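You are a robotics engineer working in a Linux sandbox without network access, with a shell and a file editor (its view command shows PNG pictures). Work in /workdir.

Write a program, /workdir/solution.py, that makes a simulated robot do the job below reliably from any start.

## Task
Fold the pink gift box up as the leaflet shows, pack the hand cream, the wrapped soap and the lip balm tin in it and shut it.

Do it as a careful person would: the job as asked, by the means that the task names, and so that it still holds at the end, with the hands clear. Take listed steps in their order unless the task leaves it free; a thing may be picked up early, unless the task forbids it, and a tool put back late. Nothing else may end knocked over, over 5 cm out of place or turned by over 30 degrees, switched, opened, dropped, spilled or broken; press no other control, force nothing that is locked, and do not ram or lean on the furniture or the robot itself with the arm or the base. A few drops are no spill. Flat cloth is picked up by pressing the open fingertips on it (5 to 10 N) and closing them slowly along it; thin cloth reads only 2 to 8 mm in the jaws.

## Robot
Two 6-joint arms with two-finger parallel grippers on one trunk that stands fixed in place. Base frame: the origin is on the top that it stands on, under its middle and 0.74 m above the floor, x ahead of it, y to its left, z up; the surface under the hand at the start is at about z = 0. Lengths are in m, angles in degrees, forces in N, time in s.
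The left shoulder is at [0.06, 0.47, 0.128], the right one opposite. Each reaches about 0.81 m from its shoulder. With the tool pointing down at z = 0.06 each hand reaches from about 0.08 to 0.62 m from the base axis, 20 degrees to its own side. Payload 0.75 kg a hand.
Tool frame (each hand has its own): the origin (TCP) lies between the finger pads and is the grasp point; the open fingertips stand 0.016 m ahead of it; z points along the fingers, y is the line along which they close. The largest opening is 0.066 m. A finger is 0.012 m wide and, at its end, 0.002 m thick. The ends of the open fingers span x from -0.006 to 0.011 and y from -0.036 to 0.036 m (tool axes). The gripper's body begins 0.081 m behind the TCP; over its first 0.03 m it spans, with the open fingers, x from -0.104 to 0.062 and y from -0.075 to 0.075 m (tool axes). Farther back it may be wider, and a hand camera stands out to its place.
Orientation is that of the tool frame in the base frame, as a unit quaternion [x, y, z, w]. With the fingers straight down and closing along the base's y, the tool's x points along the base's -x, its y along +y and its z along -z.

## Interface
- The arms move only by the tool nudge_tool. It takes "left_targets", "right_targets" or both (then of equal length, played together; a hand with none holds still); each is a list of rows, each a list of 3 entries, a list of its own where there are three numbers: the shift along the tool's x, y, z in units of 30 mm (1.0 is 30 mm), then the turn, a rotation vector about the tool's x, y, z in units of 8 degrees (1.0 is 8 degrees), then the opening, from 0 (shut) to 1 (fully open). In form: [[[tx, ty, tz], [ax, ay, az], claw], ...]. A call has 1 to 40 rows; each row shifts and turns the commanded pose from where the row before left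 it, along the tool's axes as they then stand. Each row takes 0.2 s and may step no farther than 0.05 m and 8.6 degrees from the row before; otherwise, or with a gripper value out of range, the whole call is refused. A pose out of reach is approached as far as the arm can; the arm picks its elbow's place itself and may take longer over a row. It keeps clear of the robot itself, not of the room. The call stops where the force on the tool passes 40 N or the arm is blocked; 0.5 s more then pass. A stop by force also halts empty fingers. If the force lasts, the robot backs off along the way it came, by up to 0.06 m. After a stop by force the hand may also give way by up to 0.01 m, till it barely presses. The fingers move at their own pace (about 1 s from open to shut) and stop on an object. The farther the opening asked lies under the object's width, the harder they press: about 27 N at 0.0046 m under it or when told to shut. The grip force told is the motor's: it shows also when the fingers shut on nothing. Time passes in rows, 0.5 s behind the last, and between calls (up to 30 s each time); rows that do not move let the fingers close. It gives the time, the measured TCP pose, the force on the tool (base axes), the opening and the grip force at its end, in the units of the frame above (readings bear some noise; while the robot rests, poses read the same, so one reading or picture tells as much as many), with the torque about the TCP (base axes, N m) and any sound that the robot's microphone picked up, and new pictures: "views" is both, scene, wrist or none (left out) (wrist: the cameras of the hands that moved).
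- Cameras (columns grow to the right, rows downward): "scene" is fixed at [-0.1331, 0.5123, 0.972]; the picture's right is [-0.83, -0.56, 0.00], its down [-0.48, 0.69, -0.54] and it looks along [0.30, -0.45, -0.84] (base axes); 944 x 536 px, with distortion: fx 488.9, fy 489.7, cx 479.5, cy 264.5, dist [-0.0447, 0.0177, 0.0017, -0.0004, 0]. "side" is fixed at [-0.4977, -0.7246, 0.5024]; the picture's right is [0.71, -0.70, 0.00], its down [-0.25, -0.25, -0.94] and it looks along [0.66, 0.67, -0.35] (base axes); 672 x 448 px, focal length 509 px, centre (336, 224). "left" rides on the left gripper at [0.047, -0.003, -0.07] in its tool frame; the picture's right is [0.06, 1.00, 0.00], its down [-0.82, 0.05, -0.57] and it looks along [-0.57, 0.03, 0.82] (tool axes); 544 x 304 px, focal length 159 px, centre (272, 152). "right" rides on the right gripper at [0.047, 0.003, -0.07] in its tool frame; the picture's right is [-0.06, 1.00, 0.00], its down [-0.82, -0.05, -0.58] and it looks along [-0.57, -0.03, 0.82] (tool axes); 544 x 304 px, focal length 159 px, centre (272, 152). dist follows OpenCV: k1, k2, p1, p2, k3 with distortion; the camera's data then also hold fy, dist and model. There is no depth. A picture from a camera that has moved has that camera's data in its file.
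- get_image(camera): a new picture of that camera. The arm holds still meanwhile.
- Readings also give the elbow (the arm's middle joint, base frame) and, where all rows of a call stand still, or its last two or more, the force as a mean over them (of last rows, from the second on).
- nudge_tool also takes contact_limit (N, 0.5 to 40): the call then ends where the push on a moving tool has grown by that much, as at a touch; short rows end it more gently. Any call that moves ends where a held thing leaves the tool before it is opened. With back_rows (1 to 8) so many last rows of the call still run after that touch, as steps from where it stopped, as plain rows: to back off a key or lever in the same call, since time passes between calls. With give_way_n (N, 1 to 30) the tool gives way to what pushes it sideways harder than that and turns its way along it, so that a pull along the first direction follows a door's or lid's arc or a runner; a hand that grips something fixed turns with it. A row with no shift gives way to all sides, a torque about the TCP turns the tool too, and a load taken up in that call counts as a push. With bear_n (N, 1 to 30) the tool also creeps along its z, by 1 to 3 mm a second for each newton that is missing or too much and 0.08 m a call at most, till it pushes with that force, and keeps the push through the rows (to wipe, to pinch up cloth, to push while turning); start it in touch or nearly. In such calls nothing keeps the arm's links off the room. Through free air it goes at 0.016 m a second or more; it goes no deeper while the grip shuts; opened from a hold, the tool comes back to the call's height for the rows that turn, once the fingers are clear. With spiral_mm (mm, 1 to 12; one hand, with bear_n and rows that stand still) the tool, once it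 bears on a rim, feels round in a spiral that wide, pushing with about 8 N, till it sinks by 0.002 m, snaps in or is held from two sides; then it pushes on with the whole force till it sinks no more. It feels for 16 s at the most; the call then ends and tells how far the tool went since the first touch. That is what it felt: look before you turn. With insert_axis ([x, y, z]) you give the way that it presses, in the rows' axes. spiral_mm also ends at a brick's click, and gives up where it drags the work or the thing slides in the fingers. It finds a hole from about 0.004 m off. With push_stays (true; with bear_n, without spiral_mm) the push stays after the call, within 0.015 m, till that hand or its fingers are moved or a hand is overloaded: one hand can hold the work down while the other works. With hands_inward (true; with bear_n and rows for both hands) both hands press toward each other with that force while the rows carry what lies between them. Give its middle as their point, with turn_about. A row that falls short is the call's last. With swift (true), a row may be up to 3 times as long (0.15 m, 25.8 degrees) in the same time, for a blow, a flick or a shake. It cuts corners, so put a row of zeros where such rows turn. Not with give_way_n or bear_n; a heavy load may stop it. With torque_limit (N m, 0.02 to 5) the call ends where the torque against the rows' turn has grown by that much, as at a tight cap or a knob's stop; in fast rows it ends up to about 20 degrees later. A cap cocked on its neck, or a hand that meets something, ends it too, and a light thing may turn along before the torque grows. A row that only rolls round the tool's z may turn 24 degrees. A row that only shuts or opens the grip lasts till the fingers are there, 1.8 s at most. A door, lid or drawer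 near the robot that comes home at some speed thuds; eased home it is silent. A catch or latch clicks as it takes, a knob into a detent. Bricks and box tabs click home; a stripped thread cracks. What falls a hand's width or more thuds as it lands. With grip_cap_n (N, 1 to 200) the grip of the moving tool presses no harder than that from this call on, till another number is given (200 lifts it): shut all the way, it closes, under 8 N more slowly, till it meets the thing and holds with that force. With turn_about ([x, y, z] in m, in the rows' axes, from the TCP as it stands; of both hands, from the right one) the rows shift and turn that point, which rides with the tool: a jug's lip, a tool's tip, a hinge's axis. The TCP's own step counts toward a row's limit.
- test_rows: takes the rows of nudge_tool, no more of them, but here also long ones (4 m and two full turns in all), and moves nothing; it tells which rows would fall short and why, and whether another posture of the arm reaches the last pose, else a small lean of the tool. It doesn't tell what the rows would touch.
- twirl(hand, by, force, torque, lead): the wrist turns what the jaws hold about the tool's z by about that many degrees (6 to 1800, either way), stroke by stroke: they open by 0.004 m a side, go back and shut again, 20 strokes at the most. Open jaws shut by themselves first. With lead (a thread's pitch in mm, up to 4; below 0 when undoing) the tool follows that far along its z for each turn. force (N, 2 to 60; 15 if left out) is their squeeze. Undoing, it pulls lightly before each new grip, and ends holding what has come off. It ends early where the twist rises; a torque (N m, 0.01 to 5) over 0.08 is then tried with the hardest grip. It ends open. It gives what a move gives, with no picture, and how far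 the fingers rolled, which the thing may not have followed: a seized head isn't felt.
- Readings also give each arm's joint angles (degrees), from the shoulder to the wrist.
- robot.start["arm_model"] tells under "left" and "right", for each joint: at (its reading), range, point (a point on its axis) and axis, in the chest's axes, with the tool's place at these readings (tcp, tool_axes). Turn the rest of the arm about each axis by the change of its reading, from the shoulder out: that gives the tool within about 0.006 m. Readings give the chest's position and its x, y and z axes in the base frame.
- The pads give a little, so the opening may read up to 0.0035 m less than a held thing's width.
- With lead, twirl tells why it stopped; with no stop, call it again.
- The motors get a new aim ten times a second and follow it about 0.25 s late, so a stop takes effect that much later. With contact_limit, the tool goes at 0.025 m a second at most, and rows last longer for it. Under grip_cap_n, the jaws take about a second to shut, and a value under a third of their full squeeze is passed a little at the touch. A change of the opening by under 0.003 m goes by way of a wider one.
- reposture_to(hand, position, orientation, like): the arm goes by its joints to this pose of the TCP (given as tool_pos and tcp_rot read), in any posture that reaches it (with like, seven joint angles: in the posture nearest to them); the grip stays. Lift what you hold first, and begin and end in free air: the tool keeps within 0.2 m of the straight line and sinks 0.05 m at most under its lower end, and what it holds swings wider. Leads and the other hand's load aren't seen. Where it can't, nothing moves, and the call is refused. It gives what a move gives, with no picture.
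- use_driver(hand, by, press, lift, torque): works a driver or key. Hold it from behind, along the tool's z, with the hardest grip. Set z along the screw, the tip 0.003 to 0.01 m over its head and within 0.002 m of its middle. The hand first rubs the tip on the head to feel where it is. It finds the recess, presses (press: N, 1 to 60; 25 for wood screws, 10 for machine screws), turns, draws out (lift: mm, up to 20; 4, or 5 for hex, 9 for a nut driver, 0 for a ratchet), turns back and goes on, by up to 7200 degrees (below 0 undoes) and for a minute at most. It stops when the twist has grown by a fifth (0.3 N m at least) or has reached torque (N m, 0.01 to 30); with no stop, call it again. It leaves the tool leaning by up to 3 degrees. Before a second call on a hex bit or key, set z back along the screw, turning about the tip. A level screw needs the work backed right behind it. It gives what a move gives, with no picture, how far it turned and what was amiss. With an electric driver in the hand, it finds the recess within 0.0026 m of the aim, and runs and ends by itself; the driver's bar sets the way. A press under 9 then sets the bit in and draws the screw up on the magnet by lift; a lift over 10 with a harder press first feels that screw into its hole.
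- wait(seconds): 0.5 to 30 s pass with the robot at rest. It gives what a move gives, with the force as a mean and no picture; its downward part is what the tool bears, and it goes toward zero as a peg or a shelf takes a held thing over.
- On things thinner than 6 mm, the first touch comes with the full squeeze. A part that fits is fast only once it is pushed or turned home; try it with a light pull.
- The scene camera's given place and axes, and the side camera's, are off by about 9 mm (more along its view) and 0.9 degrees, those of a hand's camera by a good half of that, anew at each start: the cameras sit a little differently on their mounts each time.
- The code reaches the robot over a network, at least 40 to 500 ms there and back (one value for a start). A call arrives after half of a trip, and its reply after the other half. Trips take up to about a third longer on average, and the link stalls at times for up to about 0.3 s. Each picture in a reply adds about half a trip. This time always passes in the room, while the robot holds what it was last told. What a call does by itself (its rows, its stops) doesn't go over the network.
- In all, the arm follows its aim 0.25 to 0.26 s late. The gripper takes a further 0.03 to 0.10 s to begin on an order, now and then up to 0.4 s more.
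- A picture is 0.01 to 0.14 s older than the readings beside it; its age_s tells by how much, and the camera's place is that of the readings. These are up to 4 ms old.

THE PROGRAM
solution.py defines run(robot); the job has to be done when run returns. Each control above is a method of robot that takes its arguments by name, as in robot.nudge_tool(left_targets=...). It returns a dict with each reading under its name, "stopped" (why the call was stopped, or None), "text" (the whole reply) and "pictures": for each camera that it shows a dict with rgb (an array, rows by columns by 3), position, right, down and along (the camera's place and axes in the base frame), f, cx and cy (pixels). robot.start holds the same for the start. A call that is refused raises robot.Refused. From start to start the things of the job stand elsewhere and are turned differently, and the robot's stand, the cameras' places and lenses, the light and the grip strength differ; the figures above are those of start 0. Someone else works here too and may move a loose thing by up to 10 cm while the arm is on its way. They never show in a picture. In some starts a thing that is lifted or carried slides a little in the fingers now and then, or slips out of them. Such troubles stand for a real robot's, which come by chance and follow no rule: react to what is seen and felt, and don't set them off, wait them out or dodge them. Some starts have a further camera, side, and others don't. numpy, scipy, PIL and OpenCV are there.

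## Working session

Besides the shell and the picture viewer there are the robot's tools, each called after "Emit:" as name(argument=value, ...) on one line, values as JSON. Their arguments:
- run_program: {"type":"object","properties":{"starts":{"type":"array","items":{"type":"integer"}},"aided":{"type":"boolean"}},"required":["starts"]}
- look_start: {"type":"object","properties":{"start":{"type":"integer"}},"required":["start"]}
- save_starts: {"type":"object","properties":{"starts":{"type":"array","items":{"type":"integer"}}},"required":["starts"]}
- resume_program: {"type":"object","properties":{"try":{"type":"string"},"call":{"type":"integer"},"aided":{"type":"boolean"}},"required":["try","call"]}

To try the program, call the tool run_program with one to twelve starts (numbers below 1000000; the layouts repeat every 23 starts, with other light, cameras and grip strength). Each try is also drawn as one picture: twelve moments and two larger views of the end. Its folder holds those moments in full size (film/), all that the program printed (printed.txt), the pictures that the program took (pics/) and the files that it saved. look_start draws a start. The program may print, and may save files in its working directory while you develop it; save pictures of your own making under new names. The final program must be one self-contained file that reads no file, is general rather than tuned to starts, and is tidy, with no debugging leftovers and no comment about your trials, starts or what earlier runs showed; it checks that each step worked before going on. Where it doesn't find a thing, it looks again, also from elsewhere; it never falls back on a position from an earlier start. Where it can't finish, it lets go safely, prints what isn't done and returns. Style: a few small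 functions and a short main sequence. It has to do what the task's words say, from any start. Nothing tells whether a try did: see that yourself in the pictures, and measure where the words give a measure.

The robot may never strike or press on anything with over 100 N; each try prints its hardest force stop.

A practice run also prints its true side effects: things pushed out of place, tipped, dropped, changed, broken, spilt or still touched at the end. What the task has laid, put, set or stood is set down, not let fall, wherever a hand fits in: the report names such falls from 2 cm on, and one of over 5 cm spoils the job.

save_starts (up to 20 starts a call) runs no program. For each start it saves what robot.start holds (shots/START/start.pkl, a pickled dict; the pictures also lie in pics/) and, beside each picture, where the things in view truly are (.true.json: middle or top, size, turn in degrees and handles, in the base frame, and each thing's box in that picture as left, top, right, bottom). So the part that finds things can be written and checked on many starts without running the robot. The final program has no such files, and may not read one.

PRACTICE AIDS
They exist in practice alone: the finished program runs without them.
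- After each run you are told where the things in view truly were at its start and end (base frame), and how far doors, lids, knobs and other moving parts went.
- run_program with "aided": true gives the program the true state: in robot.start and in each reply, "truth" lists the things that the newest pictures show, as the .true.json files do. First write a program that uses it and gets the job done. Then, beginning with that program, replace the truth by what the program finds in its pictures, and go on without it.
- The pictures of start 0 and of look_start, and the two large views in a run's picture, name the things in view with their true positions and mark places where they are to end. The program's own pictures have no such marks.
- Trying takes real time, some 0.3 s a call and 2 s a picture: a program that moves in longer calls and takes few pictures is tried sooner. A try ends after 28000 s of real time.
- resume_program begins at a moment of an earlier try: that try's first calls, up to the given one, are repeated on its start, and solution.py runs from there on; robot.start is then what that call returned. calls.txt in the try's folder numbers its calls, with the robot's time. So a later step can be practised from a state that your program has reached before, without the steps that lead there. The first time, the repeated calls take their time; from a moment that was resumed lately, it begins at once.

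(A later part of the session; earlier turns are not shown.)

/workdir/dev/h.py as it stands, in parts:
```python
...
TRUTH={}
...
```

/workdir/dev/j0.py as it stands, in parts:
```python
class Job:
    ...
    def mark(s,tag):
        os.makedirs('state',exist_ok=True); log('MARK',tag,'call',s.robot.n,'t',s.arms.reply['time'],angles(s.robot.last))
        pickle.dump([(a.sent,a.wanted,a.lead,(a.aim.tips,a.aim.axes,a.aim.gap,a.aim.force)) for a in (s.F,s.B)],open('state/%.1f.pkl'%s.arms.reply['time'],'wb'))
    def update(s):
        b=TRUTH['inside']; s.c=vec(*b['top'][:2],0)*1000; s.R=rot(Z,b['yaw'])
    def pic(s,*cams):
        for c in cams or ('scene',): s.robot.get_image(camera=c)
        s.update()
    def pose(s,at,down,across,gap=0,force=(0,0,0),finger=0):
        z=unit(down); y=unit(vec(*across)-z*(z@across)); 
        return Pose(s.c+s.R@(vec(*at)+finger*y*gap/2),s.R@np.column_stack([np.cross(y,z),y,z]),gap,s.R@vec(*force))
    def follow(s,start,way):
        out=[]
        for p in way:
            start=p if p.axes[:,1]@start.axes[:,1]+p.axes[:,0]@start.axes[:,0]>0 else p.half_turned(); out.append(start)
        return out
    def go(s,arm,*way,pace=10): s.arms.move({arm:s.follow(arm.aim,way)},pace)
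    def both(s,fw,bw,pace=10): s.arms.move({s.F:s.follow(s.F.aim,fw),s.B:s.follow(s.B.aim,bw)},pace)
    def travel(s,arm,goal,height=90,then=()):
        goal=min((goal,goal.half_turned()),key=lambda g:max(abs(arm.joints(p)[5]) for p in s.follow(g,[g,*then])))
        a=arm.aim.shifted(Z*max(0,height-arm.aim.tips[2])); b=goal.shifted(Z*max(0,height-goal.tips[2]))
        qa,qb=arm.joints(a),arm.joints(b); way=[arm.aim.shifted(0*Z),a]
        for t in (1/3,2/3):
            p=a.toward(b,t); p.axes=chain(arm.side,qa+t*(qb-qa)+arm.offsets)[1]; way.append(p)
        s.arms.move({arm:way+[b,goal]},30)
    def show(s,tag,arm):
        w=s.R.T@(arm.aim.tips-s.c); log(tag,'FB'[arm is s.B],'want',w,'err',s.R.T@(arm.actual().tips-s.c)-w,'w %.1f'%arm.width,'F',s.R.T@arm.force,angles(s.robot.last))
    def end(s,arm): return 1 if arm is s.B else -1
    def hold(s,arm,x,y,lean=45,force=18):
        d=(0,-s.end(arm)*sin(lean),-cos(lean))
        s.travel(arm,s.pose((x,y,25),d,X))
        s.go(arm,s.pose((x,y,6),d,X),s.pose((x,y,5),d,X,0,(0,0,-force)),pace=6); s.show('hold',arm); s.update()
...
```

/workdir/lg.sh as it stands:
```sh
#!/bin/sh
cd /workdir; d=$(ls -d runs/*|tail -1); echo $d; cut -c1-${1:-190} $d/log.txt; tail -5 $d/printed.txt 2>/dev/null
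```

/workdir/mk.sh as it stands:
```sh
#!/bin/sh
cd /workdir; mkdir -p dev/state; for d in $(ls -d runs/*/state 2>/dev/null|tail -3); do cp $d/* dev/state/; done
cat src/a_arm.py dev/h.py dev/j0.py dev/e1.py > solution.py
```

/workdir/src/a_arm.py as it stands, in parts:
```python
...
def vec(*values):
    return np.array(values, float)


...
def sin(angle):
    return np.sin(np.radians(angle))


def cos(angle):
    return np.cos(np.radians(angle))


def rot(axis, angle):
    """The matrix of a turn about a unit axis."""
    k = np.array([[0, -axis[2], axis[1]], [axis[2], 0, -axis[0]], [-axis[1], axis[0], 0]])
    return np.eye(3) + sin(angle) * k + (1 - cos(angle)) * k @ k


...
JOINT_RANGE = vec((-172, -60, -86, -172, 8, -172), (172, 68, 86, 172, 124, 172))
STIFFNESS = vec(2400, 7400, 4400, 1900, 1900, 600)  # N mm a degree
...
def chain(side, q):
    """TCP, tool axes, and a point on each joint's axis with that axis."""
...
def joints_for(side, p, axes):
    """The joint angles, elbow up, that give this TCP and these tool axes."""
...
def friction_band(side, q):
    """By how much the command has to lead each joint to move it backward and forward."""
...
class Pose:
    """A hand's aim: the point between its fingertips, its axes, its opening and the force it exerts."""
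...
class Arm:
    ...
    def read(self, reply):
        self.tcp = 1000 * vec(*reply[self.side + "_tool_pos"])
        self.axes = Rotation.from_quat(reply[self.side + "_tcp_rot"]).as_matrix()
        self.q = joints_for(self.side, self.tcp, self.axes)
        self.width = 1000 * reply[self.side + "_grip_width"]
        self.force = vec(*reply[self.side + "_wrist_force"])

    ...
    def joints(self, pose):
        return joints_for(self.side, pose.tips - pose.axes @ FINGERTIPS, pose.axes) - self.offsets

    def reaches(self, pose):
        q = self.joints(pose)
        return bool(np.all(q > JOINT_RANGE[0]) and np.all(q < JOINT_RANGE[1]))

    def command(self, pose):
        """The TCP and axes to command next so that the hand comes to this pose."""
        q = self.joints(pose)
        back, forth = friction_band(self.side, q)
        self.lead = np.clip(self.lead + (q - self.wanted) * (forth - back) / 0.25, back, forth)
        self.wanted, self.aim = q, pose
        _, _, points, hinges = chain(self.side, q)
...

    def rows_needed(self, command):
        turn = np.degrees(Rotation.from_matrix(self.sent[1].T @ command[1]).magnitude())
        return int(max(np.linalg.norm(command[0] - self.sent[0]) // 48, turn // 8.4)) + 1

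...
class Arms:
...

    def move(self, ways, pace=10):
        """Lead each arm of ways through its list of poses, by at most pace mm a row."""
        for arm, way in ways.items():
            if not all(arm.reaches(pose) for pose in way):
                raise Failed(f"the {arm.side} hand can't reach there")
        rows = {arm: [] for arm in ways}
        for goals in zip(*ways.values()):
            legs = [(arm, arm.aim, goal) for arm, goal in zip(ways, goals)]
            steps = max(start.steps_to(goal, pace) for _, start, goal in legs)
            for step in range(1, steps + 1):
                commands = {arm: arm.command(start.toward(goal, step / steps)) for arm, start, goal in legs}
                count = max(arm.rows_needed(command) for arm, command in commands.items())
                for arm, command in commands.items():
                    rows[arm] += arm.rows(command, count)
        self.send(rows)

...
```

```bash
cd /workdir && cat dev/h.py dev/j0.py dev/e1.py && ls runs | tail -30 && ls dev
```

```text
# ---- dev harness
import pickle,os
np.set_printoptions(precision=1,suppress=True,linewidth=200)
def log(*a):
    with open('log.txt','a') as f: print(*a,file=f)
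TRUTH={}
def things(r):
    T={t['name'].replace('pink gift box','').strip() or 'box':t for t in r.get('truth',[])}; TRUTH.update(T); return T
def angles(r):
    T=things(r)
    o=' '.join(''.join(w[0] for w in k.split()).upper()+'=%.0f'%t['now'] for k,t in sorted(T.items()) if 'now' in t and abs(t['now'])>1.4)
    if 'box' in T: o+=' box %s'%([round(v*1000) for v in T['box']['centre']]+[round(T['box']['yaw']),T['box']['tilt']])
    return o
class Spy:
    def __init__(s,robot): s.r=robot; s.start=robot.start; s.Refused=robot.Refused; s.n=0; s.last=robot.start; things(s.last)
    def __getattr__(s,k):
        def f(**kw):
            r=getattr(s.r,k)(**kw); s.n+=1; s.last=r; things(r)
            for l in r['text'].split('\n'):
                if not l.startswith(('time','left_','right_','chest','stops so','hardest')) and k!='get_image' and 'picture' not in l: log('   >',s.n,l[:200])
            return r
        return f
class Job:
    def __init__(s,robot):
        s.robot=Spy(robot); s.arms=Arms(s.robot); s.update()
        s.pole=1 if s.R[0,0]<0 else -1
        s.F,s.B=(s.arms.left,s.arms.right)[::s.pole]
        if robot.start['time']>0:
            st=pickle.load(open('/workdir/dev/state/%.1f.pkl'%robot.start['time'],'rb'))
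            for a,d in zip((s.F,s.B),st): a.sent,a.wanted,a.lead=d[:3]; a.aim=Pose(*d[3])
    def mark(s,tag):
        os.makedirs('state',exist_ok=True); log('MARK',tag,'call',s.robot.n,'t',s.arms.reply['time'],angles(s.robot.last))
        pickle.dump([(a.sent,a.wanted,a.lead,(a.aim.tips,a.aim.axes,a.aim.gap,a.aim.force)) for a in (s.F,s.B)],open('state/%.1f.pkl'%s.arms.reply['time'],'wb'))
    def update(s):
        b=TRUTH['inside']; s.c=vec(*b['top'][:2],0)*1000; s.R=rot(Z,b['yaw'])
    def pic(s,*cams):
        for c in cams or ('scene',): s.robot.get_image(camera=c)
        s.update()
    def pose(s,at,down,across,gap=0,force=(0,0,0),finger=0):
        z=unit(down); y=unit(vec(*across)-z*(z@across)); 
        return Pose(s.c+s.R@(vec(*at)+finger*y*gap/2),s.R@np.column_stack([np.cross(y,z),y,z]),gap,s.R@vec(*force))
    def follow(s,start,way):
        out=[]
        for p in way:
            start=p if p.axes[:,1]@start.axes[:,1]+p.axes[:,0]@start.axes[:,0]>0 else p.half_turned(); out.append(start)
        return out
    def go(s,arm,*way,pace=10): s.arms.move({arm:s.follow(arm.aim,way)},pace)
    def both(s,fw,bw,pace=10): s.arms.move({s.F:s.follow(s.F.aim,fw),s.B:s.follow(s.B.aim,bw)},pace)
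    def travel(s,arm,goal,height=90,then=()):
        goal=min((goal,goal.half_turned()),key=lambda g:max(abs(arm.joints(p)[5]) for p in s.follow(g,[g,*then])))
        a=arm.aim.shifted(Z*max(0,height-arm.aim.tips[2])); b=goal.shifted(Z*max(0,height-goal.tips[2]))
        qa,qb=arm.joints(a),arm.joints(b); way=[arm.aim.shifted(0*Z),a]
        for t in (1/3,2/3):
            p=a.toward(b,t); p.axes=chain(arm.side,qa+t*(qb-qa)+arm.offsets)[1]; way.append(p)
        s.arms.move({arm:way+[b,goal]},30)
    def show(s,tag,arm):
        w=s.R.T@(arm.aim.tips-s.c); log(tag,'FB'[arm is s.B],'want',w,'err',s.R.T@(arm.actual().tips-s.c)-w,'w %.1f'%arm.width,'F',s.R.T@arm.force,angles(s.robot.last))
    def end(s,arm): return 1 if arm is s.B else -1
    def hold(s,arm,x,y,lean=45,force=18):
        d=(0,-s.end(arm)*sin(lean),-cos(lean))
        s.travel(arm,s.pose((x,y,25),d,X))
        s.go(arm,s.pose((x,y,6),d,X),s.pose((x,y,5),d,X,0,(0,0,-force)),pace=6); s.show('hold',arm); s.update()
    def drag(s,c,yaw):
        P=lambda z,f:[s.pose((0,y,z),(0,-0.25*np.sign(y),-1),X,0,(0,0,-f)) for y in (-110,170)]
        for a,p in zip((s.F,s.B),P(25,0)): s.travel(a,p,120)
        s.both(*zip(P(4,0),P(3,7)),pace=6); s.show('drag',s.F); s.show('drag',s.B)
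        c0,y0=s.c,np.degrees(np.arctan2(s.R[1,0],s.R[0,0])); dy=(yaw-y0+180)%360-180; W=[]
        for t in np.linspace(0,1,5)[1:]:
            s.c,s.R=c0+t*(c-c0),rot(Z,y0+t*dy); W.append(P(3,7))
        s.both(*zip(*W),pace=6); s.show('drag',s.F); s.show('drag',s.B)
        s.both(*zip(P(4,0),P(40,0)),pace=8); s.update(); s.show('drag',s.F)
    def side(s,sx,arm,holder):
        e=s.end(arm); s.hold(holder,-sx*35,-e*15); y=e*35; name='left side' if sx<0 else 'right side'
        def at(r,a,push=0,z=0,gap=66,lean=10,fold=0):
            out=vec(sx*cos(a),0,sin(a)); up=vec(-sx*sin(a),0,cos(a))
            return s.pose(vec(sx*81.5,y,z)+r*out,(-sx*sin(lean),-e*0.25*min(1,a/90),-cos(lean)),-sx*X,gap,-push*out+fold*up,1)
        s.travel(arm,at(57,0,z=20))
        for k in range(4):
            s.update(); a0=TRUTH[name]['now']
            s.go(arm,at(57,0,z=5),at(56,0,z=-1),pace=5); s.show(' down',arm)
            if a0>4: break
            s.go(arm,at(50,0,z=-1),at(50,0,10,z=-1),pace=3); s.show(' in',arm)
            s.go(arm,*[at(50,a,10,fold=min(3,a/5)) for a in (5,12)],pace=1.5); s.show(' lift',arm)
            s.go(arm,*[at(50,a,10,fold=3) for a in (20,30)],pace=2); s.show(' lift',arm)
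            s.go(arm,at(50,30),at(62,20)); s.show(' free',arm)
        s.go(arm,at(48,0,4,z=-1),pace=3)
        s.go(arm,*[at(47,a,5,fold=min(3,a/5)) for a in (10,20,30,45)],pace=4); s.show(' lift2',arm)
        s.go(arm,at(58,25),at(54,5),at(42,8))
        s.go(arm,*[at(39,a,0,fold=3,gap=66-min(a,90)*0.4) for a in (20,40,60,80,100,120,135)],pace=6); s.show(' over',arm)
        s.go(arm,*[at(39,140,0,fold=8,gap=30)]*10); s.show(' over',arm)
        s.go(arm,*[at(41,a,gap=30) for a in (120,90,65)],at(41,65,gap=30,z=50)); s.show(' free',arm); s.update()
def run(robot):
    j=Job(robot)
    j.travel(j.B,j.pose((0,200,200),-Z,X),200); j.travel(j.F,j.pose((0,-150,200),-Z,X),200); j.pic('left')
    j.drag(vec(185,-45*j.pole,0),90+90*j.pole); j.mark('dragged')
    j.side(-j.pole,j.F,j.B); j.mark('side1')
    j.travel(j.B,j.pose((60,120,90),-Z,X))
    j.side(j.pole,j.B,j.F); j.mark('side2')
    j.pic()
003_start3
004_start5
005_start5
005_start8
006_start7
007_start5
008_start5
009_start5
010_start5
011_start5
012_start5
013_start5
014_start5
015_start5
016_start5
017_start5
018_start5
019_start5
020_start5
021_start3
021_start5
021_start8
022_start5
023_start5
024_start5
an1.py
an2.py
an3.py
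e1.py
e2.py
e3.py
e4.py
e5.py
h.py
j0.py
kin0.py
lay.py
lib0.py
lib1.py
mean.npy
outline.py
plot.py
state
vis0.py
```

```bash
cd /workdir && ls runs/024_start5 runs/024_start5/film start0/pics pics; cat runs/024_start5/log.txt | cut -c1-200 | grep -v "joints allow"; cat leaf.py; cat mont.py
```

```text
pics:

runs/024_start5:
calls.txt
film
film.png
log.txt
pics
printed.txt
solution.py
state

runs/024_start5/film:
00_0s.png
01_14s.png
02_20s.png
03_33s.png
04_39s.png
05_52s.png
06_58s.png
07_68s.png
08_73s.png
09_87s.png
10_93s.png
11_101s.png

start0/pics:
000_left.json
000_left.png
000_right.json
000_right.png
000_scene.json
000_scene.png
000_side.json
000_side.png
drag F want [   0. -110.    3.] err [-1.9  0.4  3.8] w 0.0 F [-1.2 -2.1 17.2]  box [166, -78, 2, -175, 0]
drag B want [ -0. 170.   3.] err [ 0.5 -0.2  1.9] w 0.1 F [-0.4  0.2  2.5]  box [166, -78, 2, -175, 0]
drag F want [  -0. -110.    3.] err [0.6 0.4 3.7] w 0.0 F [0.2 4.5 3.3]  box [179, -54, 2, -178, 0]
drag B want [ -0. 170.   3.] err [-0.   1.2  2.9] w 0.1 F [0.7 2.  0.7]  box [179, -54, 2, -178, 0]
drag F want [  -9.2 -119.8   40. ] err [-3.   0.1  1. ] w 0.0 F [ 0.   0.8 -2.3]  box [180, -53, 2, -178, 0]
MARK dragged call 8 t 20.3  box [180, -53, 2, -178, 0]
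hold B want [35. 15.  5.] err [ 1.   6.1 -2.9] w 0.1 F [0.  0.1 7. ]  box [180, -53, 2, -178, 0]
 down F want [-105.   -35.     4.7] err [-2.4  1.7  4.3] w 66.1 F [-0.1  1.   1.7]  box [180, -53, 2, -178, 0]
 in F want [-99.  -35.    4.7] err [9.6 4.1 3.2] w 66.1 F [-5.5  1.8 -0.7]  box [172, -54, 2, -177, 0]
 lift F want [-97.9 -35.2  16.1] err [20.1  6.9  2.5] w 66.1 F [-3.6  5.3  0.1]  box [171, -54, 2, -176, 0]
 lift F want [-92.3 -35.5  30.7] err [19.6  4.6 -1.2] w 66.1 F [-3.1  5.3 -0.9]  box [171, -54, 2, -176, 0]
 free F want [-107.3  -35.3   26.9] err [-2.9 -0.   4. ] w 66.1 F [ 2.9 -4.8  0. ]  box [171, -54, 2, -176, 0]
 down F want [-105.   -35.     4.7] err [-1.7 -0.6  2.6] w 66.1 F [ 0.3 -1.8  0.5]  box [171, -54, 2, -176, 0]
 in F want [-99.  -35.    4.7] err [9.9 3.4 3.2] w 66.1 F [-6.5  5.  -1.7]  box [164, -54, 2, -175, 0]
 lift F want [-97.9 -35.2  16.1] err [20.7  5.3  2.7] w 66.1 F [-2.2  6.   0. ]  box [163, -54, 2, -174, 0]
 lift F want [-92.3 -35.5  30.7] err [19.5  3.9  0.3] w 66.1 F [-2.9  6.2 -0.5]  box [163, -54, 2, -174, 0]
 free F want [-107.3  -35.3   26.9] err [-2.4  1.1  4.5] w 66.1 F [ 2.5 -5.6 -0.3]  box [163, -54, 2, -174, 0]
 down F want [-105.   -35.     4.7] err [-3.9 -0.2  4.7] w 66.1 F [-0.2  0.   0.2]  box [163, -54, 2, -174, 0]
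 in F want [-99.  -35.    4.7] err [9.3 2.5 4.1] w 66.1 F [-5.3  2.5 -1.2]  box [156, -55, 2, -172, 0]
 lift F want [-97.9 -35.2  16.1] err [19.8  4.2  3.7] w 66.1 F [-2.2  5.3  0.1]  box [155, -55, 2, -172, 0]
 lift F want [-92.3 -35.5  30.7] err [21.   3.3  1.2] w 66.1 F [-2.1  4.5 -0.5]  box [155, -55, 2, -172, 0]
 free F want [-107.3  -35.3   26.9] err [-1.9  0.6  6. ] w 66.1 F [ 2.4 -5.3 -1.3]  box [155, -55, 2, -172, 0]
 down F want [-105.   -35.     4.7] err [-3.8  1.6  5.3] w 66.1 F [-0.6 -0.4  1. ]  box [155, -55, 2, -172, 0]
 in F want [-99.  -35.    4.7] err [9.1 2.9 3.6] w 66.1 F [-6.3  4.7  0.1]  box [148, -57, 2, -171, 0]
 lift F want [-97.9 -35.2  16.1] err [20.6  3.8  3.4] w 66.1 F [-1.7  5.6 -1.3]  box [147, -57, 2, -170, 0]
 lift F want [-92.3 -35.5  30.7] err [20.9  2.5  1. ] w 66.1 F [-1.2  4.3 -0.9]  box [147, -57, 2, -170, 0]
 free F want [-107.3  -35.3   26.9] err [-0.9 -0.6  4.2] w 66.1 F [ 2.  -4.3 -0.2]  box [147, -57, 2, -170, 0]
 lift2 F want [-82.2 -35.7  38.9] err [9.9 1.4 1.8] w 66.1 F [-2.2  4.4 -0.3]  box [147, -57, 2, -170, 0]
 over F want [-39.1 -35.6  30. ] err [ 1.3 -0.2  1.1] w 30.3 F [-0.8  0.9  1.4]  box [147, -57, 2, -170, 0]
 over F want [-36.8 -35.6  27.5] err [ 7.8 -1.  -2.8] w 30.3 F [ 1.  -0.2  0.9]  box [147, -57, 2, -170, 0]
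 free F want [-84.  -35.5  89.7] err [-1.7  0.8  3. ] w 30.3 F [-0.1  0.1 -2.2]  box [147, -57, 2, -170, 0]
MARK side1 call 37 t 92.8  box [147, -57, 2, -170, 0]
import cv2,numpy as np
# super-resolve the leaflet from many starts
ref=cv2.imread('shots/13/pics/000_scene.png')
cv2.imwrite('t.png',cv2.resize(ref[50:330,170:490],None,fx=4,fy=4,interpolation=cv2.INTER_CUBIC))
import sys,cv2,numpy as np,glob,os
# usage: mont.py cols scale files...
cols=int(sys.argv[1]); sc=float(sys.argv[2]); fs=sys.argv[3:]
crop=os.environ.get('CROP')
ims=[]
for f in fs:
    a=cv2.imread(f)
    if crop:
        x0,y0,x1,y1=map(int,crop.split(',')); a=a[y0:y1,x0:x1]
    a=cv2.resize(a,None,fx=sc,fy=sc,interpolation=cv2.INTER_CUBIC if sc>1 else cv2.INTER_AREA)
    g=float(os.environ.get('GAMMA',0.75)); a=(255*(a/255.)**g).astype(np.uint8)
    cv2.putText(a,os.path.basename(f)[:-4],(3,14),0,0.5,(0,255,255),1); ims.append(a)
h=max(a.shape[0] for a in ims); w=max(a.shape[1] for a in ims)
ims=[cv2.copyMakeBorder(a,0,h-a.shape[0],0,w-a.shape[1],0) for a in ims]
while len(ims)%cols: ims.append(ims[0]*0)
cv2.imwrite('/workdir/t.png',np.vstack([np.hstack(ims[i:i+cols]) for i in range(0,len(ims),cols)]))
```

View /workdir/start0/pics/000_scene.png

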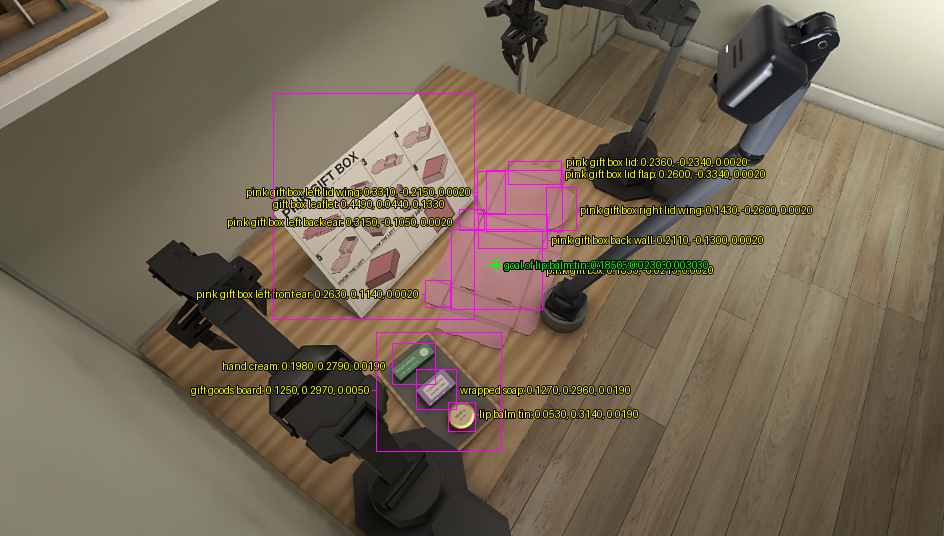

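```bash
cd /workdir && python - <<'E'
import re
s=open('src/a_arm.py').read()
old=s[s.index("        q = self.joints(pose)\n        back, forth"):s.index("    def rows_needed")]
new='''        q = self.joints(pose)
        back, forth = friction_band(self.side, q)
        _, _, points, hinges = chain(self.side, q)
        q += np.cross(hinges, pose.tips - points) @ pose.force / STIFFNESS
        self.lead = np.clip(self.lead + (q - self.wanted) * (forth - back) / 0.25, back, forth)
        self.wanted, self.aim = q, pose
        return chain(self.side, q + self.lead)[:2]

'''
s=s.replace(old,new)
s=s.replace('''        q = self.joints(pose)
        return bool(np.all(q > JOINT_RANGE[0]) and np.all(q < JOINT_RANGE[1]))''','''        """Whether the joints allow the pose, with the elbow clear of what stands behind the arm."""
        q = self.joints(pose)
        return bool(np.all(q > JOINT_RANGE[0]) and np.all(q < JOINT_RANGE[1]) and sin(-q[1]) * abs(sin(q[0])) < 0.25)''')
open('src/a_arm.py','w').write(s)
h=open('dev/h.py').read()
h=h.replace("and 'picture' not in l:","and 'picture' not in l and 'joints allow' not in l:")
open('dev/h.py','w').write(h)
E
cat > dev/e1.py <<'E'
def run(robot):
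    j=Job(robot); D=[]
    def rec(a): D.append((a.side,joints_for(a.side,*a.sent),a.q,a.force,vec(*j.arms.reply[a.side+'_ft_torque']),a.aim.force))
    j.travel(j.F,j.pose((0,-200,120),-Z,X))
    for lean in (35,0):
        a=j.B; d=(0,-sin(lean),-cos(lean))
        j.travel(a,j.pose((0,15,25),d,X)); rec(a)
        for z,f in ((6,0),(6,6),(6,12),(6,18),(6,24)):
            j.go(a,j.pose((0,15,z),d,X,0,(0,0,-f)),pace=6); j.show('f%d'%f,a); rec(a)
        for fx in (4,8,12,16):
            j.go(a,j.pose((0,15,6),d,X,0,(fx,0,-24)),pace=6); j.show('fx%d'%fx,a); rec(a)
        j.go(a,j.pose((0,15,6),d,X,0,(0,0,-24)),j.pose((0,15,6),d,X),j.pose((0,15,25),d,X)); rec(a); j.update()
    pickle.dump(D,open('D.pkl','wb'))
E
./mk.sh
```

```text
(no output)
```

Emit:
resume_program(try="024_start5", call=8, aided=true)

```text
start 5: the program ran to its end; ended at 54 s after 23 calls; force stops 0; side effects: none; picture: runs/025_start5/film.png
truly, at the start (base frame, m): pink gift box middle [0.166, -0.078, 0.002], turned -175.0 degrees; hand cream middle [0.233, 0.257, 0.019], turned -99.0 degrees; pink gift box inside top [0.166, -0.079, 0.003], turned -175.0 degrees; wrapped soap middle [0.16, 0.268, 0.019], turned -99.0 degrees; lip balm tin middle [0.085, 0.28, 0.019], turned -99.0 degrees; pink gift box left front ear middle [0.264, 0.043, 0.002], turned to -0.0 degrees (shut 90.0, open 0.0); pink gift box left side middle [0.273, -0.069, 0.002], turned to -0.0 degrees (shut 90.0, open 0.0); gift box leaflet middle [0.501, 0.029, 0.133], turned -83.0 degrees; pink gift box front wall middle [0.157, 0.034, 0.002], turned to -0.0 degrees (shut 90.0, open 0.0); pink gift box wall top middle [0.155, 0.063, 0.002], turned to -0.0 degrees (shut 90.0, open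 0.0); pink gift box inner wall middle [0.153, 0.091, 0.002], turned to -0.0 degrees (shut 90.0, open 0.0); pink gift box left back ear middle [0.282, -0.181, 0.002], turned to 0.0 degrees (shut 90.0, open 0.0); pink gift box back wall middle [0.175, -0.19, 0.002], turned to -0.0 degrees (shut 90.0, open 0.0); pink gift box right front ear middle [0.05, 0.026, 0.002], turned to -0.0 degrees (shut 90.0, open 0.0); pink gift box right side middle [0.059, -0.086, 0.002], turned to -0.0 degrees (shut 90.0, open 0.0); gift goods board middle [0.158, 0.268, 0.005], turned -99.0 degrees
truly, at the end (base frame, m): pink gift box middle [0.16, -0.055, 0.002], turned -178.0 degrees; hand cream middle [0.233, 0.257, 0.019], turned -99.0 degrees; pink gift box inside top [0.16, -0.056, 0.003], turned -178.0 degrees; wrapped soap middle [0.16, 0.268, 0.019], turned -99.0 degrees; lip balm tin middle [0.085, 0.28, 0.019], turned -99.0 degrees; pink gift box left side middle [0.267, -0.05, 0.002], turned to 0.3 degrees (shut 90.0, open 0.0); pink gift box back wall middle [0.165, -0.167, 0.002], turned to 0.0 degrees (shut 90.0, open 0.0); pink gift box right side middle [0.053, -0.059, 0.002], turned to 0.1 degrees (shut 90.0, open 0.0); pink gift box front wall middle [0.156, 0.057, 0.002], turned to 0.1 degrees (shut 90.0, open 0.0); pink gift box left back ear middle [0.272, -0.162, 0.002], turned to 0.1 degrees (shut 90.0, open 0.0); pink gift box inner wall middle [0.153, 0.115, 0.002], turned to -0.0 degrees (shut 90.0, open 0.0); pink gift box wall top middle [0.154, 0.086, 0.002], turned to 0.4 degrees (shut 90.0, open 0.0); pink gift box left front ear middle [0.262, 0.062, 0.002], turned to 0.2 degrees (shut 90.0, open 0.0); pink gift box right back ear middle [0.058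, -0.171, 0.002], turned to 0.2 degrees (shut 90.0, open 0.0); gift goods board middle [0.158, 0.268, 0.005], turned -99.0 degrees; pink gift box right front ear middle [0.049, 0.053, 0.002], turned to 0.0 degrees (shut 90.0, open 0.0)
truly, parts that move: pink gift box left front ear turns from 90 (shut) to 0 (open) degrees: -0 at the start, -0 to 0.2 on the way, 0.2 at the end; pink gift box left side turns from 90 (shut) to 0 (open) degrees: -0 at the start, -0 to 0.3 on the way, 0.3 at the end; pink gift box front wall turns from 90 (shut) to 0 (open) degrees: -0 at the start, -0.1 to 0.2 on the way, 0.1 at the end; pink gift box wall top turns from 90 (shut) to 0 (open) degrees: -0 at the start, -0 to 0.4 on the way, 0.4 at the end; pink gift box inner wall turns from 90 (shut) to 0 (open) degrees: -0 at the start, -0 to -0 on the way, -0 at the end; pink gift box left back ear turns from 90 (shut) to 0 (open) degrees: 0 at the start, 0 to 0.1 on the way, 0.1 at the end; pink gift box back wall turns from 90 (shut) to 0 (open) degrees: -0 at the start, -0 to 0.1 on the way, 0 at the end; pink gift box right front ear turns from 90 (shut) to 0 (open) degrees: -0 at the start, -0 to -0 on the way, 0 at the end
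```

```bash
cd /workdir && ./lg.sh && cat > dev/an4.py <<'E'
import pickle,glob,sys
exec(open('/workdir/src/a_arm.py').read())
np.set_printoptions(precision=2,suppress=True,linewidth=200)
D=pickle.load(open(sorted(glob.glob('runs/*/D.pkl'))[-1],'rb'))
A=[];B=[]
for side,qc,q,F,T,f in D:
    p,_,pts,h=chain(side,q)
    tau=-(np.cross(h,p-pts)@F+h@T*1000)
    A.append(qc-q);B.append(tau)
A=np.array(A);B=np.array(B)
for i in range(6):
    k,c=np.polyfit(A[:,i],B[:,i],1); print(i,'K %.0f c %.0f'%(k,c),'rms %.0f'%np.std(B[:,i]-k*A[:,i]-c),'range',A[:,i].min().round(2),A[:,i].max().round(2))
E
python dev/an4.py
```

```text
runs/025_start5
f0 B want [ 0. 15.  6.] err [ 0.4 -3.9  9.1] w 0.0 F [-1.1 -0.2  1. ]  box [180, -53, 2, -178, 0]
f6 B want [ 0. 15.  6.] err [ 1.3 -0.8  4. ] w 0.0 F [ 0.2 -0.   1. ]  box [180, -53, 2, -178, 0]
f12 B want [ 0. 15.  6.] err [ 2.6  2.9 -0.2] w 0.0 F [-0.9 -0.5  1.5]  box [180, -53, 2, -178, 0]
f18 B want [ 0. 15.  6.] err [ 3.4  4.2 -1.5] w 0.0 F [-0.5 -4.1  9.7]  box [180, -54, 2, -178, 0]
f24 B want [ 0. 15.  6.] err [ 3.6  4.7 -1.5] w 0.0 F [-1.3 -5.3 11.3]  box [180, -54, 2, -178, 0]
fx4 B want [ 0. 15.  6.] err [ 3.7  4.8 -1.7] w 0.0 F [-4.7 -3.8 11.9]  box [179, -55, 2, -178, 0]
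fx8 B want [ 0. 15.  6.] err [ 8.3  5.5 -1.6] w 0.0 F [-6.9 -1.2 17.1]  box [175, -55, 2, -178, 0]
fx12 B want [ 0. 15.  6.] err [12.7  5.1 -1.7] w 0.0 F [-7.8  1.5 16.5]  box [171, -55, 2, -178, 0]
fx16 B want [ 0. 15.  6.] err [18.3  4.6 -1.6] w 0.0 F [-8.   1.5 17.6]  box [166, -54, 2, -178, 0]
f0 B want [ 0. 15.  6.] err [-1.8 -4.2 10.3] w 0.0 F [-0.6  0.1  1.6]  box [174, -55, 2, -178, 0]
f6 B want [ 0. 15.  6.] err [-0.6 -0.9  5.7] w 0.0 F [-0.1  0.2  0.9]  box [174, -55, 2, -178, 0]
f12 B want [ 0. 15.  6.] err [0.3 0.8 1.3] w 0.0 F [-0.2  0.7  0.3]  box [174, -55, 2, -178, 0]
f18 B want [ 0. 15.  6.] err [ 1.5  4.6 -2.9] w 0.0 F [0.6 0.6 0.4]  box [174, -55, 2, -178, 0]
f24 B want [ 0. 15.  6.] err [ 1.6  5.4 -3.8] w 0.0 F [ 0.8 -0.4 14. ]  box [174, -55, 2, -178, 0]
fx4 B want [ 0. 15.  6.] err [ 1.7  5.3 -3.8] w 0.0 F [-4.9 -2.1 10.6]  box [174, -55, 2, -178, 0]
fx8 B want [ 0. 15.  6.] err [ 4.1  5.3 -3.9] w 0.0 F [-5.7 -1.2 13.7]  box [172, -55, 2, -178, 0]
fx12 B want [ 0. 15.  6.] err [ 9.8  5.3 -3.6] w 0.0 F [-5.6 -0.4 14.4]  box [166, -55, 2, -178, 0]
fx16 B want [ 0. 15.  6.] err [17.   4.9 -3.8] w 0.0 F [-5.1 -0.3 12.1]  box [160, -55, 2, -177, 0]
0 K 2170 c 205 rms 338 range -0.22 1.18
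1 K 2910 c -416 rms 1988 range -0.99 2.33
2 K 4493 c 1009 rms 1750 range -0.82 0.83
3 K 395 c 127 rms 252 range -1.87 1.17
4 K 1056 c 64 rms 414 range -0.63 1.44
5 K 13 c 1 rms 24 range -0.38 1.71
```

```bash
cd /workdir && cat >> dev/an4.py <<'E'
for (side,qc,q,F,T,f),a,b in zip(D,A,B): print(q.round(0),a,np.round(b/1000,1),friction_band(side,q)[0][1].round(2),friction_band(side,q)[1][1].round(2))
E
python dev/an4.py | tail -22; cat dev/an3.py | head -60
```

```text
[ 66.   6.  39.  51.  19. -72.] [-0.16  1.29  0.17  0.48  0.01 -0.38] [ 0.   0.4  0.2 -0.  -0.1  0. ] -1.92 -0.02
[ 66.   9.  40.  62.  16. -83.] [-0.22  1.15  0.08 -0.6   0.11  0.63] [ 0.3  0.4  0.5 -0.   0.1  0. ] -1.95 -0.03
[ 66.   9.  40.  63.  16. -84.] [-0.18  1.04  0.1  -1.22  0.35  1.24] [-0.1  0.4  0.3 -0.  -0.1  0. ] -1.95 -0.03
[ 66.  10.  40.  62.  16. -83.] [-0.14  1.15  0.12 -0.67  0.42  0.57] [ 0.3  0.7  0.8 -0.   0.2  0. ] -1.94 -0.02
[ 66.  10.  41.  62.  16. -84.] [-0.1   1.44  0.31 -1.17  0.49  0.95] [-0.3  4.4  4.5 -0.6  0.4 -0. ] -1.94 -0.02
[ 66.  10.  41.  62.  17. -84.] [ 0.04  1.8   0.68 -1.44  0.35  1.34] [-0.2  5.3  5.6 -0.6  0.6  0. ] -1.93 -0.02
[ 66.  10.  41.  63.  17. -84.] [ 0.72  1.8   0.83 -1.58  0.84  1.23] [ 1.4  5.5  5.8 -0.6  1.3  0. ] -1.93 -0.02
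[ 66.   9.  41.  63.  17. -84.] [ 0.95  2.09  0.66 -1.59  1.08  1.19] [ 2.6  7.5  6.8 -0.6  1.9  0. ] -1.93 -0.02
[ 67.   9.  41.  63.  17. -84.] [ 1.13  2.2   0.66 -1.87  1.33  1.71] [ 3.2  6.8  5.6 -0.4  1.9  0. ] -1.92 -0.02
[ 67.   9.  41.  63.  17. -84.] [ 1.18  2.33  0.72 -1.73  1.44  1.46] [ 3.3  7.3  6.  -0.4  1.9  0. ] -1.92 -0.02
[ 66.   6.  39.  52.  19. -73.] [-0.05 -0.75 -0.66 -0.73  0.31  1.04] [-0.1 -1.1 -1.   0.  -0.2 -0.1] -1.92 -0.02
[ 74.  19.   9.  -1.  61. -18.] [-0.06  0.92  0.65  0.43 -0.63 -0.2 ] [ 0.2  0.5  0.7  0.   0.2 -0. ] -2.36 -0.18
[ 74.  21.  11.  -1.  57. -18.] [-0.08  0.87  0.65  0.45 -0.59 -0.27] [ 0.2  0.6  0.4  0.1 -0.1  0. ] -2.38 -0.18
[ 74.  21.  12.  -1.  57. -18.] [-0.06  1.11  0.13  0.39  0.01 -0.22] [ 0.1  0.3  0.1  0.  -0.1  0. ] -2.37 -0.18
[ 74.  21.  12.  -0.  57. -18.] [-0.02  0.97  0.25  0.19  0.14 -0.08] [ 0.2  0.1 -0.1  0.1 -0.1  0. ] -2.37 -0.18
[ 74.  21.  12.  -0.  57. -18.] [-0.06  1.01  0.12  0.29  0.07 -0.  ] [-0.1  0.2 -0.1 -0.1 -0.  -0. ] -2.37 -0.18
[ 74.  22.  12.  -1.  57. -18.] [-0.07  1.28  0.37  0.35  0.07 -0.05] [-0.4  5.7  3.4 -0.1 -0.1  0. ] -2.37 -0.18
[ 74.  22.  12.  -0.  57. -18.] [0.66 1.26 0.54 0.87 0.39 0.14] [1.6 4.9 4.  0.8 0.8 0. ] -2.37 -0.18
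[ 74.  22.  12.  -0.  57. -18.] [ 1.03  1.33  0.54  1.17  0.67 -0.09] [2.1 6.1 4.6 0.9 0.7 0. ] -2.36 -0.18
[ 75.  22.  12.   0.  57. -18.] [ 1.12  1.37  0.65  1.08  0.34 -0.06] [ 2.2  6.3  4.4  0.9  0.5 -0. ] -2.36 -0.18
[ 76.  21.  13.   1.  58. -18.] [ 0.97  1.42  0.65  1.05  0.21 -0.07] [ 2.   5.3  3.7  0.9  0.4 -0. ] -2.36 -0.18
[ 74.  18.  10.  -0.  60. -18.] [-0.1  -0.99 -0.82  0.21  0.82  0.07] [ 0.1 -0.8 -0.7  0.1 -0.   0. ] -2.35 -0.17
import sys,glob
exec(open('dev/lib1.py').read())
np.set_printoptions(precision=3)
for f in sorted(glob.glob('runs/021*/id.pkl')):
  D=pickle.load(open(f,'rb'))
  for n in ('left','right'):
    d=[x for x in D if x[0]==n][30:120]; qc=A([x[2] for x in d]); qj=A([x[3] for x in d]); I=A([x[1] for x in d])
    q=A([ik(n,A(x[4]),Rot.from_quat(x[5]).as_matrix()) for x in d]); q=(q+qj)/2
    tau=[];G=[]
    for x,qq in zip(d,q):
        p,R,P,W=fk(n,qq); J=np.cross(W,p-P); tau.append(J@A(x[6])+W@A(x[7]))
        pts=[(2,P[2],0.8),(4,P[4],1.5),(6,p,0.5)]
        G.append([sum(m*9.81*np.cross(W[j],c-P[j])[2] for k,c,m in pts if k>j) for j in range(6)])
    tau=A(tau); G=A(G); e=qc-q; dq=np.diff(q,axis=0,prepend=q[:1]); print(f,n)
    for j in range(6):
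        ok=I>0
        X=np.c_[tau[:,j],G[:,j],np.ones(len(q))][ok]; c=np.linalg.lstsq(X,e[ok,j],rcond=None)[0]; s1=np.std(X@c-e[ok,j])
        ok=(I>0)&(abs(dq[:,j])>0.15)&(I%3>0); sg=np.sign(dq[:,j])
        X=np.c_[sg,sg*abs(G[:,j]),G[:,j],np.ones(len(q))][ok]; c2=np.linalg.lstsq(X,e[ok,j],rcond=None)[0]
        print(j,'e~tau,G,1',c,'%.2f'%s1,'| e~s,s|G|,G,1',c2,'%.2f'%np.std(X@c2-e[ok,j]),'G %.1f..%.1f'%(G[:,j].min(),G[:,j].max()))
```

```bash
cd /workdir && grep -n "reposture" -A3 dev/lib1.py runs/021_start5/solution.py | head -30; cut -c1-150 runs/021_start5/calls.txt | head -5
```

```text
dev/lib1.py:21:        s.r=s.robot.reposture_to(hand=s.n,position=list(map(float,p)),orientation=list(map(float,Rot.from_matrix(R).as_quat())))
dev/lib1.py-22-        s.p,s.R=A(p),R; s.sent=s.p,R; s.lead=np.zeros(6)
dev/lib1.py-23-    def tip(s): p,R=s.read(); return p+R@s.pt
dev/lib1.py-24-    def ctip(s): return s.p+s.R@s.pt
--
runs/021_start5/solution.py:21:        s.r=s.robot.reposture_to(hand=s.n,position=list(map(float,p)),orientation=list(map(float,Rot.from_matrix(R).as_quat())))
runs/021_start5/solution.py-22-        s.p,s.R=A(p),R; s.sent=s.p,R; s.lead=np.zeros(6)
runs/021_start5/solution.py-23-    def tip(s): p,R=s.read(); return p+R@s.pt
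runs/021_start5/solution.py-24-    def ctip(s): return s.p+s.R@s.pt
1 2.1 s reposture_to
2 4.8 s reposture_to
3 6.2 s reposture_to
4 7.2 s reposture_to
5 9.0 s nudge_tool
```

```bash
cd /workdir && python - <<'E'
s=open('src/a_arm.py').read()
s=s.replace('''    def move(self, ways, pace=10):''','''    def anchor(self, arm):
        """Give an arm in free air a commanded pose that is known, as rows only add to it."""
        self.reply = self.robot.reposture_to(hand=arm.side, position=(arm.sent[0] / 1000).tolist(),
                                             orientation=Rotation.from_matrix(arm.sent[1]).as_quat().tolist())
        arm.read(self.reply)

    def move(self, ways, pace=10):''')
open('src/a_arm.py','w').write(s)
s=open('dev/j0.py').read()
s=s[:s.index("    def hold(")]+'''    def hold(s,arm,x,y,lean=35,force=18):
        d=(0,-s.end(arm)*sin(lean),-cos(lean)); z=3+5*sin(lean)
        s.travel(arm,s.pose((x,y,25),d,X))
        s.go(arm,s.pose((x,y,z+1),d,X),s.pose((x,y,z),d,X,0,(0,0,-force)),pace=6); s.show('hold',arm); s.update()
    def braced(s,arm,*way,pace=10,part=0.5):
        o=s.B if arm is s.F else s.F; h=o.aim
        s.arms.move({arm:s.follow(arm.aim,way),o:[Pose(h.tips,h.axes,h.gap,h.force*Z-part*p.force*vec(1,1,0)) for p in way]},pace)
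    def drag(s,c,yaw):
        P=lambda z,f:[s.pose((0,y,z),(0,-0.25*np.sign(y),-1),X,0,(0,0,-f)) for y in (-110,170)]
        for a,p in zip((s.F,s.B),P(25,0)): s.travel(a,p,90)
        s.both(*zip(P(5,0),P(4,8)),pace=6); s.show('drag',s.F); s.show('drag',s.B)
        c0,y0=s.c,np.degrees(np.arctan2(s.R[1,0],s.R[0,0])); dy=(yaw-y0+180)%360-180; W=[]
        for t in np.linspace(0,1,5)[1:]:
            s.c,s.R=c0+t*(c-c0),rot(Z,y0+t*dy); W.append(P(4,8))
        s.both(*zip(*W),pace=6); s.show('drag',s.F); s.show('drag',s.B)
        s.both(*zip(P(5,0),P(40,0)),pace=8); s.update(); s.show('drag',s.F)
    def side(s,sx,arm,holder):
        e=s.end(arm); s.hold(holder,-sx*35,-e*15); y=e*35; name='left side' if sx<0 else 'right side'
        def at(r,a,push=0,z=0,gap=66,lean=10,fold=0):
            out=vec(sx*cos(a),0,sin(a)); up=vec(-sx*sin(a),0,cos(a))
            return s.pose(vec(sx*81.5,y,z)+r*out,(-sx*sin(lean),-e*0.25*min(1,a/90),-cos(lean)),-sx*X,gap,-push*out+fold*up,1)
        s.travel(arm,at(57,0,z=20))
        for k in range(4):
            s.update(); a0=TRUTH[name]['now']
            s.go(arm,at(57,0,z=5),at(56,0,z=-1),pace=5); s.show(' down',arm)
            if a0>4: break
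            s.braced(arm,at(50,0,z=-1),at(50,0,10,z=-1),pace=3); s.show(' in',arm)
            s.go(arm,*[at(50,a,10,fold=min(3,a/5)) for a in (5,12)],pace=1.5); s.show(' lift',arm)
            s.go(arm,*[at(50,a,10,fold=3) for a in (20,30)],pace=2); s.show(' lift',arm)
            s.braced(arm,at(50,30),at(62,20)); s.show(' free',arm)
        s.braced(arm,at(48,0,4,z=-1),pace=3)
        s.braced(arm,*[at(47,a,5,fold=min(3,a/5)) for a in (10,20,30,45)],pace=4); s.show(' lift2',arm)
        s.braced(arm,at(58,25),at(54,5),at(42,8))
        s.go(arm,*[at(39,a,0,fold=3,gap=66-min(a,90)*0.4) for a in (20,40,60,80,100,120,135)],pace=6); s.show(' over',arm)
        s.go(arm,*[at(39,140,0,fold=8,gap=30)]*10); s.show(' over',arm)
        s.go(arm,*[at(41,a,gap=30) for a in (120,90,65)],at(41,65,gap=30,z=50)); s.show(' free',arm); s.update()
'''
s=s.replace("        if robot.start['time']>0:","        if robot.start['time']==0:\n            for a in (s.F,s.B): s.arms.anchor(a)\n        else:")
open('dev/j0.py','w').write(s)
E
cat > dev/e1.py <<'E'
def run(robot):
    j=Job(robot)
    j.travel(j.B,j.pose((0,200,200),-Z,X),200); j.travel(j.F,j.pose((0,-150,200),-Z,X),200); j.pic('left')
    j.drag(vec(185,-45*j.pole,0),90+90*j.pole); j.mark('dragged')
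    j.side(-j.pole,j.F,j.B); j.mark('side1')
    j.travel(j.B,j.pose((60,120,90),-Z,X))
    j.side(j.pole,j.B,j.F); j.mark('side2')
    j.pic()
E
./mk.sh
```

```text
(no output)
```

Emit:
run_program(starts=[5], aided=true)

```text
start 5: the program crashed; ended at 2 s after 2 calls; force stops 0; side effects: none; picture: runs/026_start5/film.png
truly, at the start (base frame, m): pink gift box middle [0.166, -0.078, 0.002], turned -175.0 degrees; hand cream middle [0.233, 0.257, 0.019], turned -99.0 degrees; pink gift box inside top [0.166, -0.079, 0.003], turned -175.0 degrees; wrapped soap middle [0.16, 0.268, 0.019], turned -99.0 degrees; lip balm tin middle [0.085, 0.28, 0.019], turned -99.0 degrees; pink gift box left front ear middle [0.264, 0.043, 0.002], turned to -0.0 degrees (shut 90.0, open 0.0); pink gift box left side middle [0.273, -0.069, 0.002], turned to -0.0 degrees (shut 90.0, open 0.0); gift box leaflet middle [0.501, 0.029, 0.133], turned -83.0 degrees; pink gift box front wall middle [0.157, 0.034, 0.002], turned to -0.0 degrees (shut 90.0, open 0.0); pink gift box wall top middle [0.155, 0.063, 0.002], turned to -0.0 degrees (shut 90.0, open 0.0); pink gift box inner wall middle [0.153, 0.091, 0.002], turned to -0.0 degrees (shut 90.0, open 0.0); pink gift box left back ear middle [0.282, -0.181, 0.002], turned to 0.0 degrees (shut 90.0, open 0.0); pink gift box back wall middle [0.175, -0.19, 0.002], turned to -0.0 degrees (shut 90.0, open 0.0); pink gift box right front ear middle [0.05, 0.026, 0.002], turned to -0.0 degrees (shut 90.0, open 0.0); pink gift box right side middle [0.059, -0.086, 0.002], turned to -0.0 degrees (shut 90.0, open 0.0); gift goods board middle [0.158, 0.268, 0.005], turned -99.0 degrees
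truly, at the end (base frame, m): pink gift box middle [0.166, -0.078, 0.002], turned -175.0 degrees; hand cream middle [0.233, 0.257, 0.019], turned -99.0 degrees; pink gift box inside top [0.166, -0.079, 0.003], turned -175.0 degrees; wrapped soap middle [0.16, 0.268, 0.019], turned -99.0 degrees; lip balm tin middle [0.085, 0.28, 0.019], turned -99.0 degrees; pink gift box left front ear middle [0.264, 0.043, 0.002], turned to -0.0 degrees (shut 90.0, open 0.0); pink gift box left side middle [0.273, -0.069, 0.002], turned to -0.0 degrees (shut 90.0, open 0.0); gift box leaflet middle [0.501, 0.029, 0.133], turned -83.0 degrees; pink gift box front wall middle [0.157, 0.034, 0.002], turned to -0.0 degrees (shut 90.0, open 0.0); pink gift box wall top middle [0.155, 0.063, 0.002], turned to -0.0 degrees (shut 90.0, open 0.0); pink gift box inner wall middle [0.153, 0.091, 0.002], turned to -0.0 degrees (shut 90.0, open 0.0); pink gift box left back ear middle [0.282, -0.181, 0.002], turned to 0.0 degrees (shut 90.0, open 0.0); pink gift box back wall middle [0.175, -0.19, 0.002], turned to -0.0 degrees (shut 90.0, open 0.0); pink gift box right front ear middle [0.05, 0.026, 0.002], turned to -0.0 degrees (shut 90.0, open 0.0); pink gift box right side middle [0.059, -0.086, 0.002], turned to -0.0 degrees (shut 90.0, open 0.0); gift goods board middle [0.158, 0.268, 0.005], turned -99.0 degrees
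truly, parts that move: pink gift box left front ear turns from 90 (shut) to 0 (open) degrees: -0 at the start, -0 to -0 on the way, -0 at the end; pink gift box left side turns from 90 (shut) to 0 (open) degrees: -0 at the start, -0 to -0 on the way, -0 at the end; pink gift box front wall turns from 90 (shut) to 0 (open) degrees: -0 at the start, -0 to -0 on the way, -0 at the end; pink gift box wall top turns from 90 (shut) to 0 (open) degrees: -0 at the start, -0 to -0 on the way, -0 at the end; pink gift box inner wall turns from 90 (shut) to 0 (open) degrees: -0 at the start, -0 to -0 on the way, -0 at the end; pink gift box left back ear turns from 90 (shut) to 0 (open) degrees: 0 at the start, 0 to 0 on the way, 0 at the end; pink gift box back wall turns from 90 (shut) to 0 (open) degrees: -0 at the start, -0 to -0 on the way, -0 at the end; pink gift box right front ear turns from 90 (shut) to 0 (open) degrees: -0 at the start, -0 to -0 on the way, -0 at the end
Traceback (most recent call last):
  File "solution.py", line 306, in run
    j.travel(j.B,j.pose((0,200,200),-Z,X),200); j.travel(j.F,j.pose((0,-150,200),-Z,X),200); j.pic('left')
    ~~~~~~~~^^^^^^^^^^^^^^^^^^^^^^^^^^^^^^^^^^
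  File "solution.py", line 264, in travel
    s.arms.move({arm:way+[b,goal]},30)
    ~~~~~~~~~~~^^^^^^^^^^^^^^^^^^^^^^^
  File "solution.py", line 184, in move
    raise Failed(f"the {arm.side} hand can't reach there")
<run_path>.Failed: the right hand can't reach there
```

```bash
cd /workdir && ./lg.sh
```

```text
runs/026_start5
    s.arms.move({arm:way+[b,goal]},30)
    ~~~~~~~~~~~^^^^^^^^^^^^^^^^^^^^^^^
  File "solution.py", line 184, in move
    raise Failed(f"the {arm.side} hand can't reach there")
<run_path>.Failed: the right hand can't reach therecut: runs/026_start5/log.txt: No such file or directory
```

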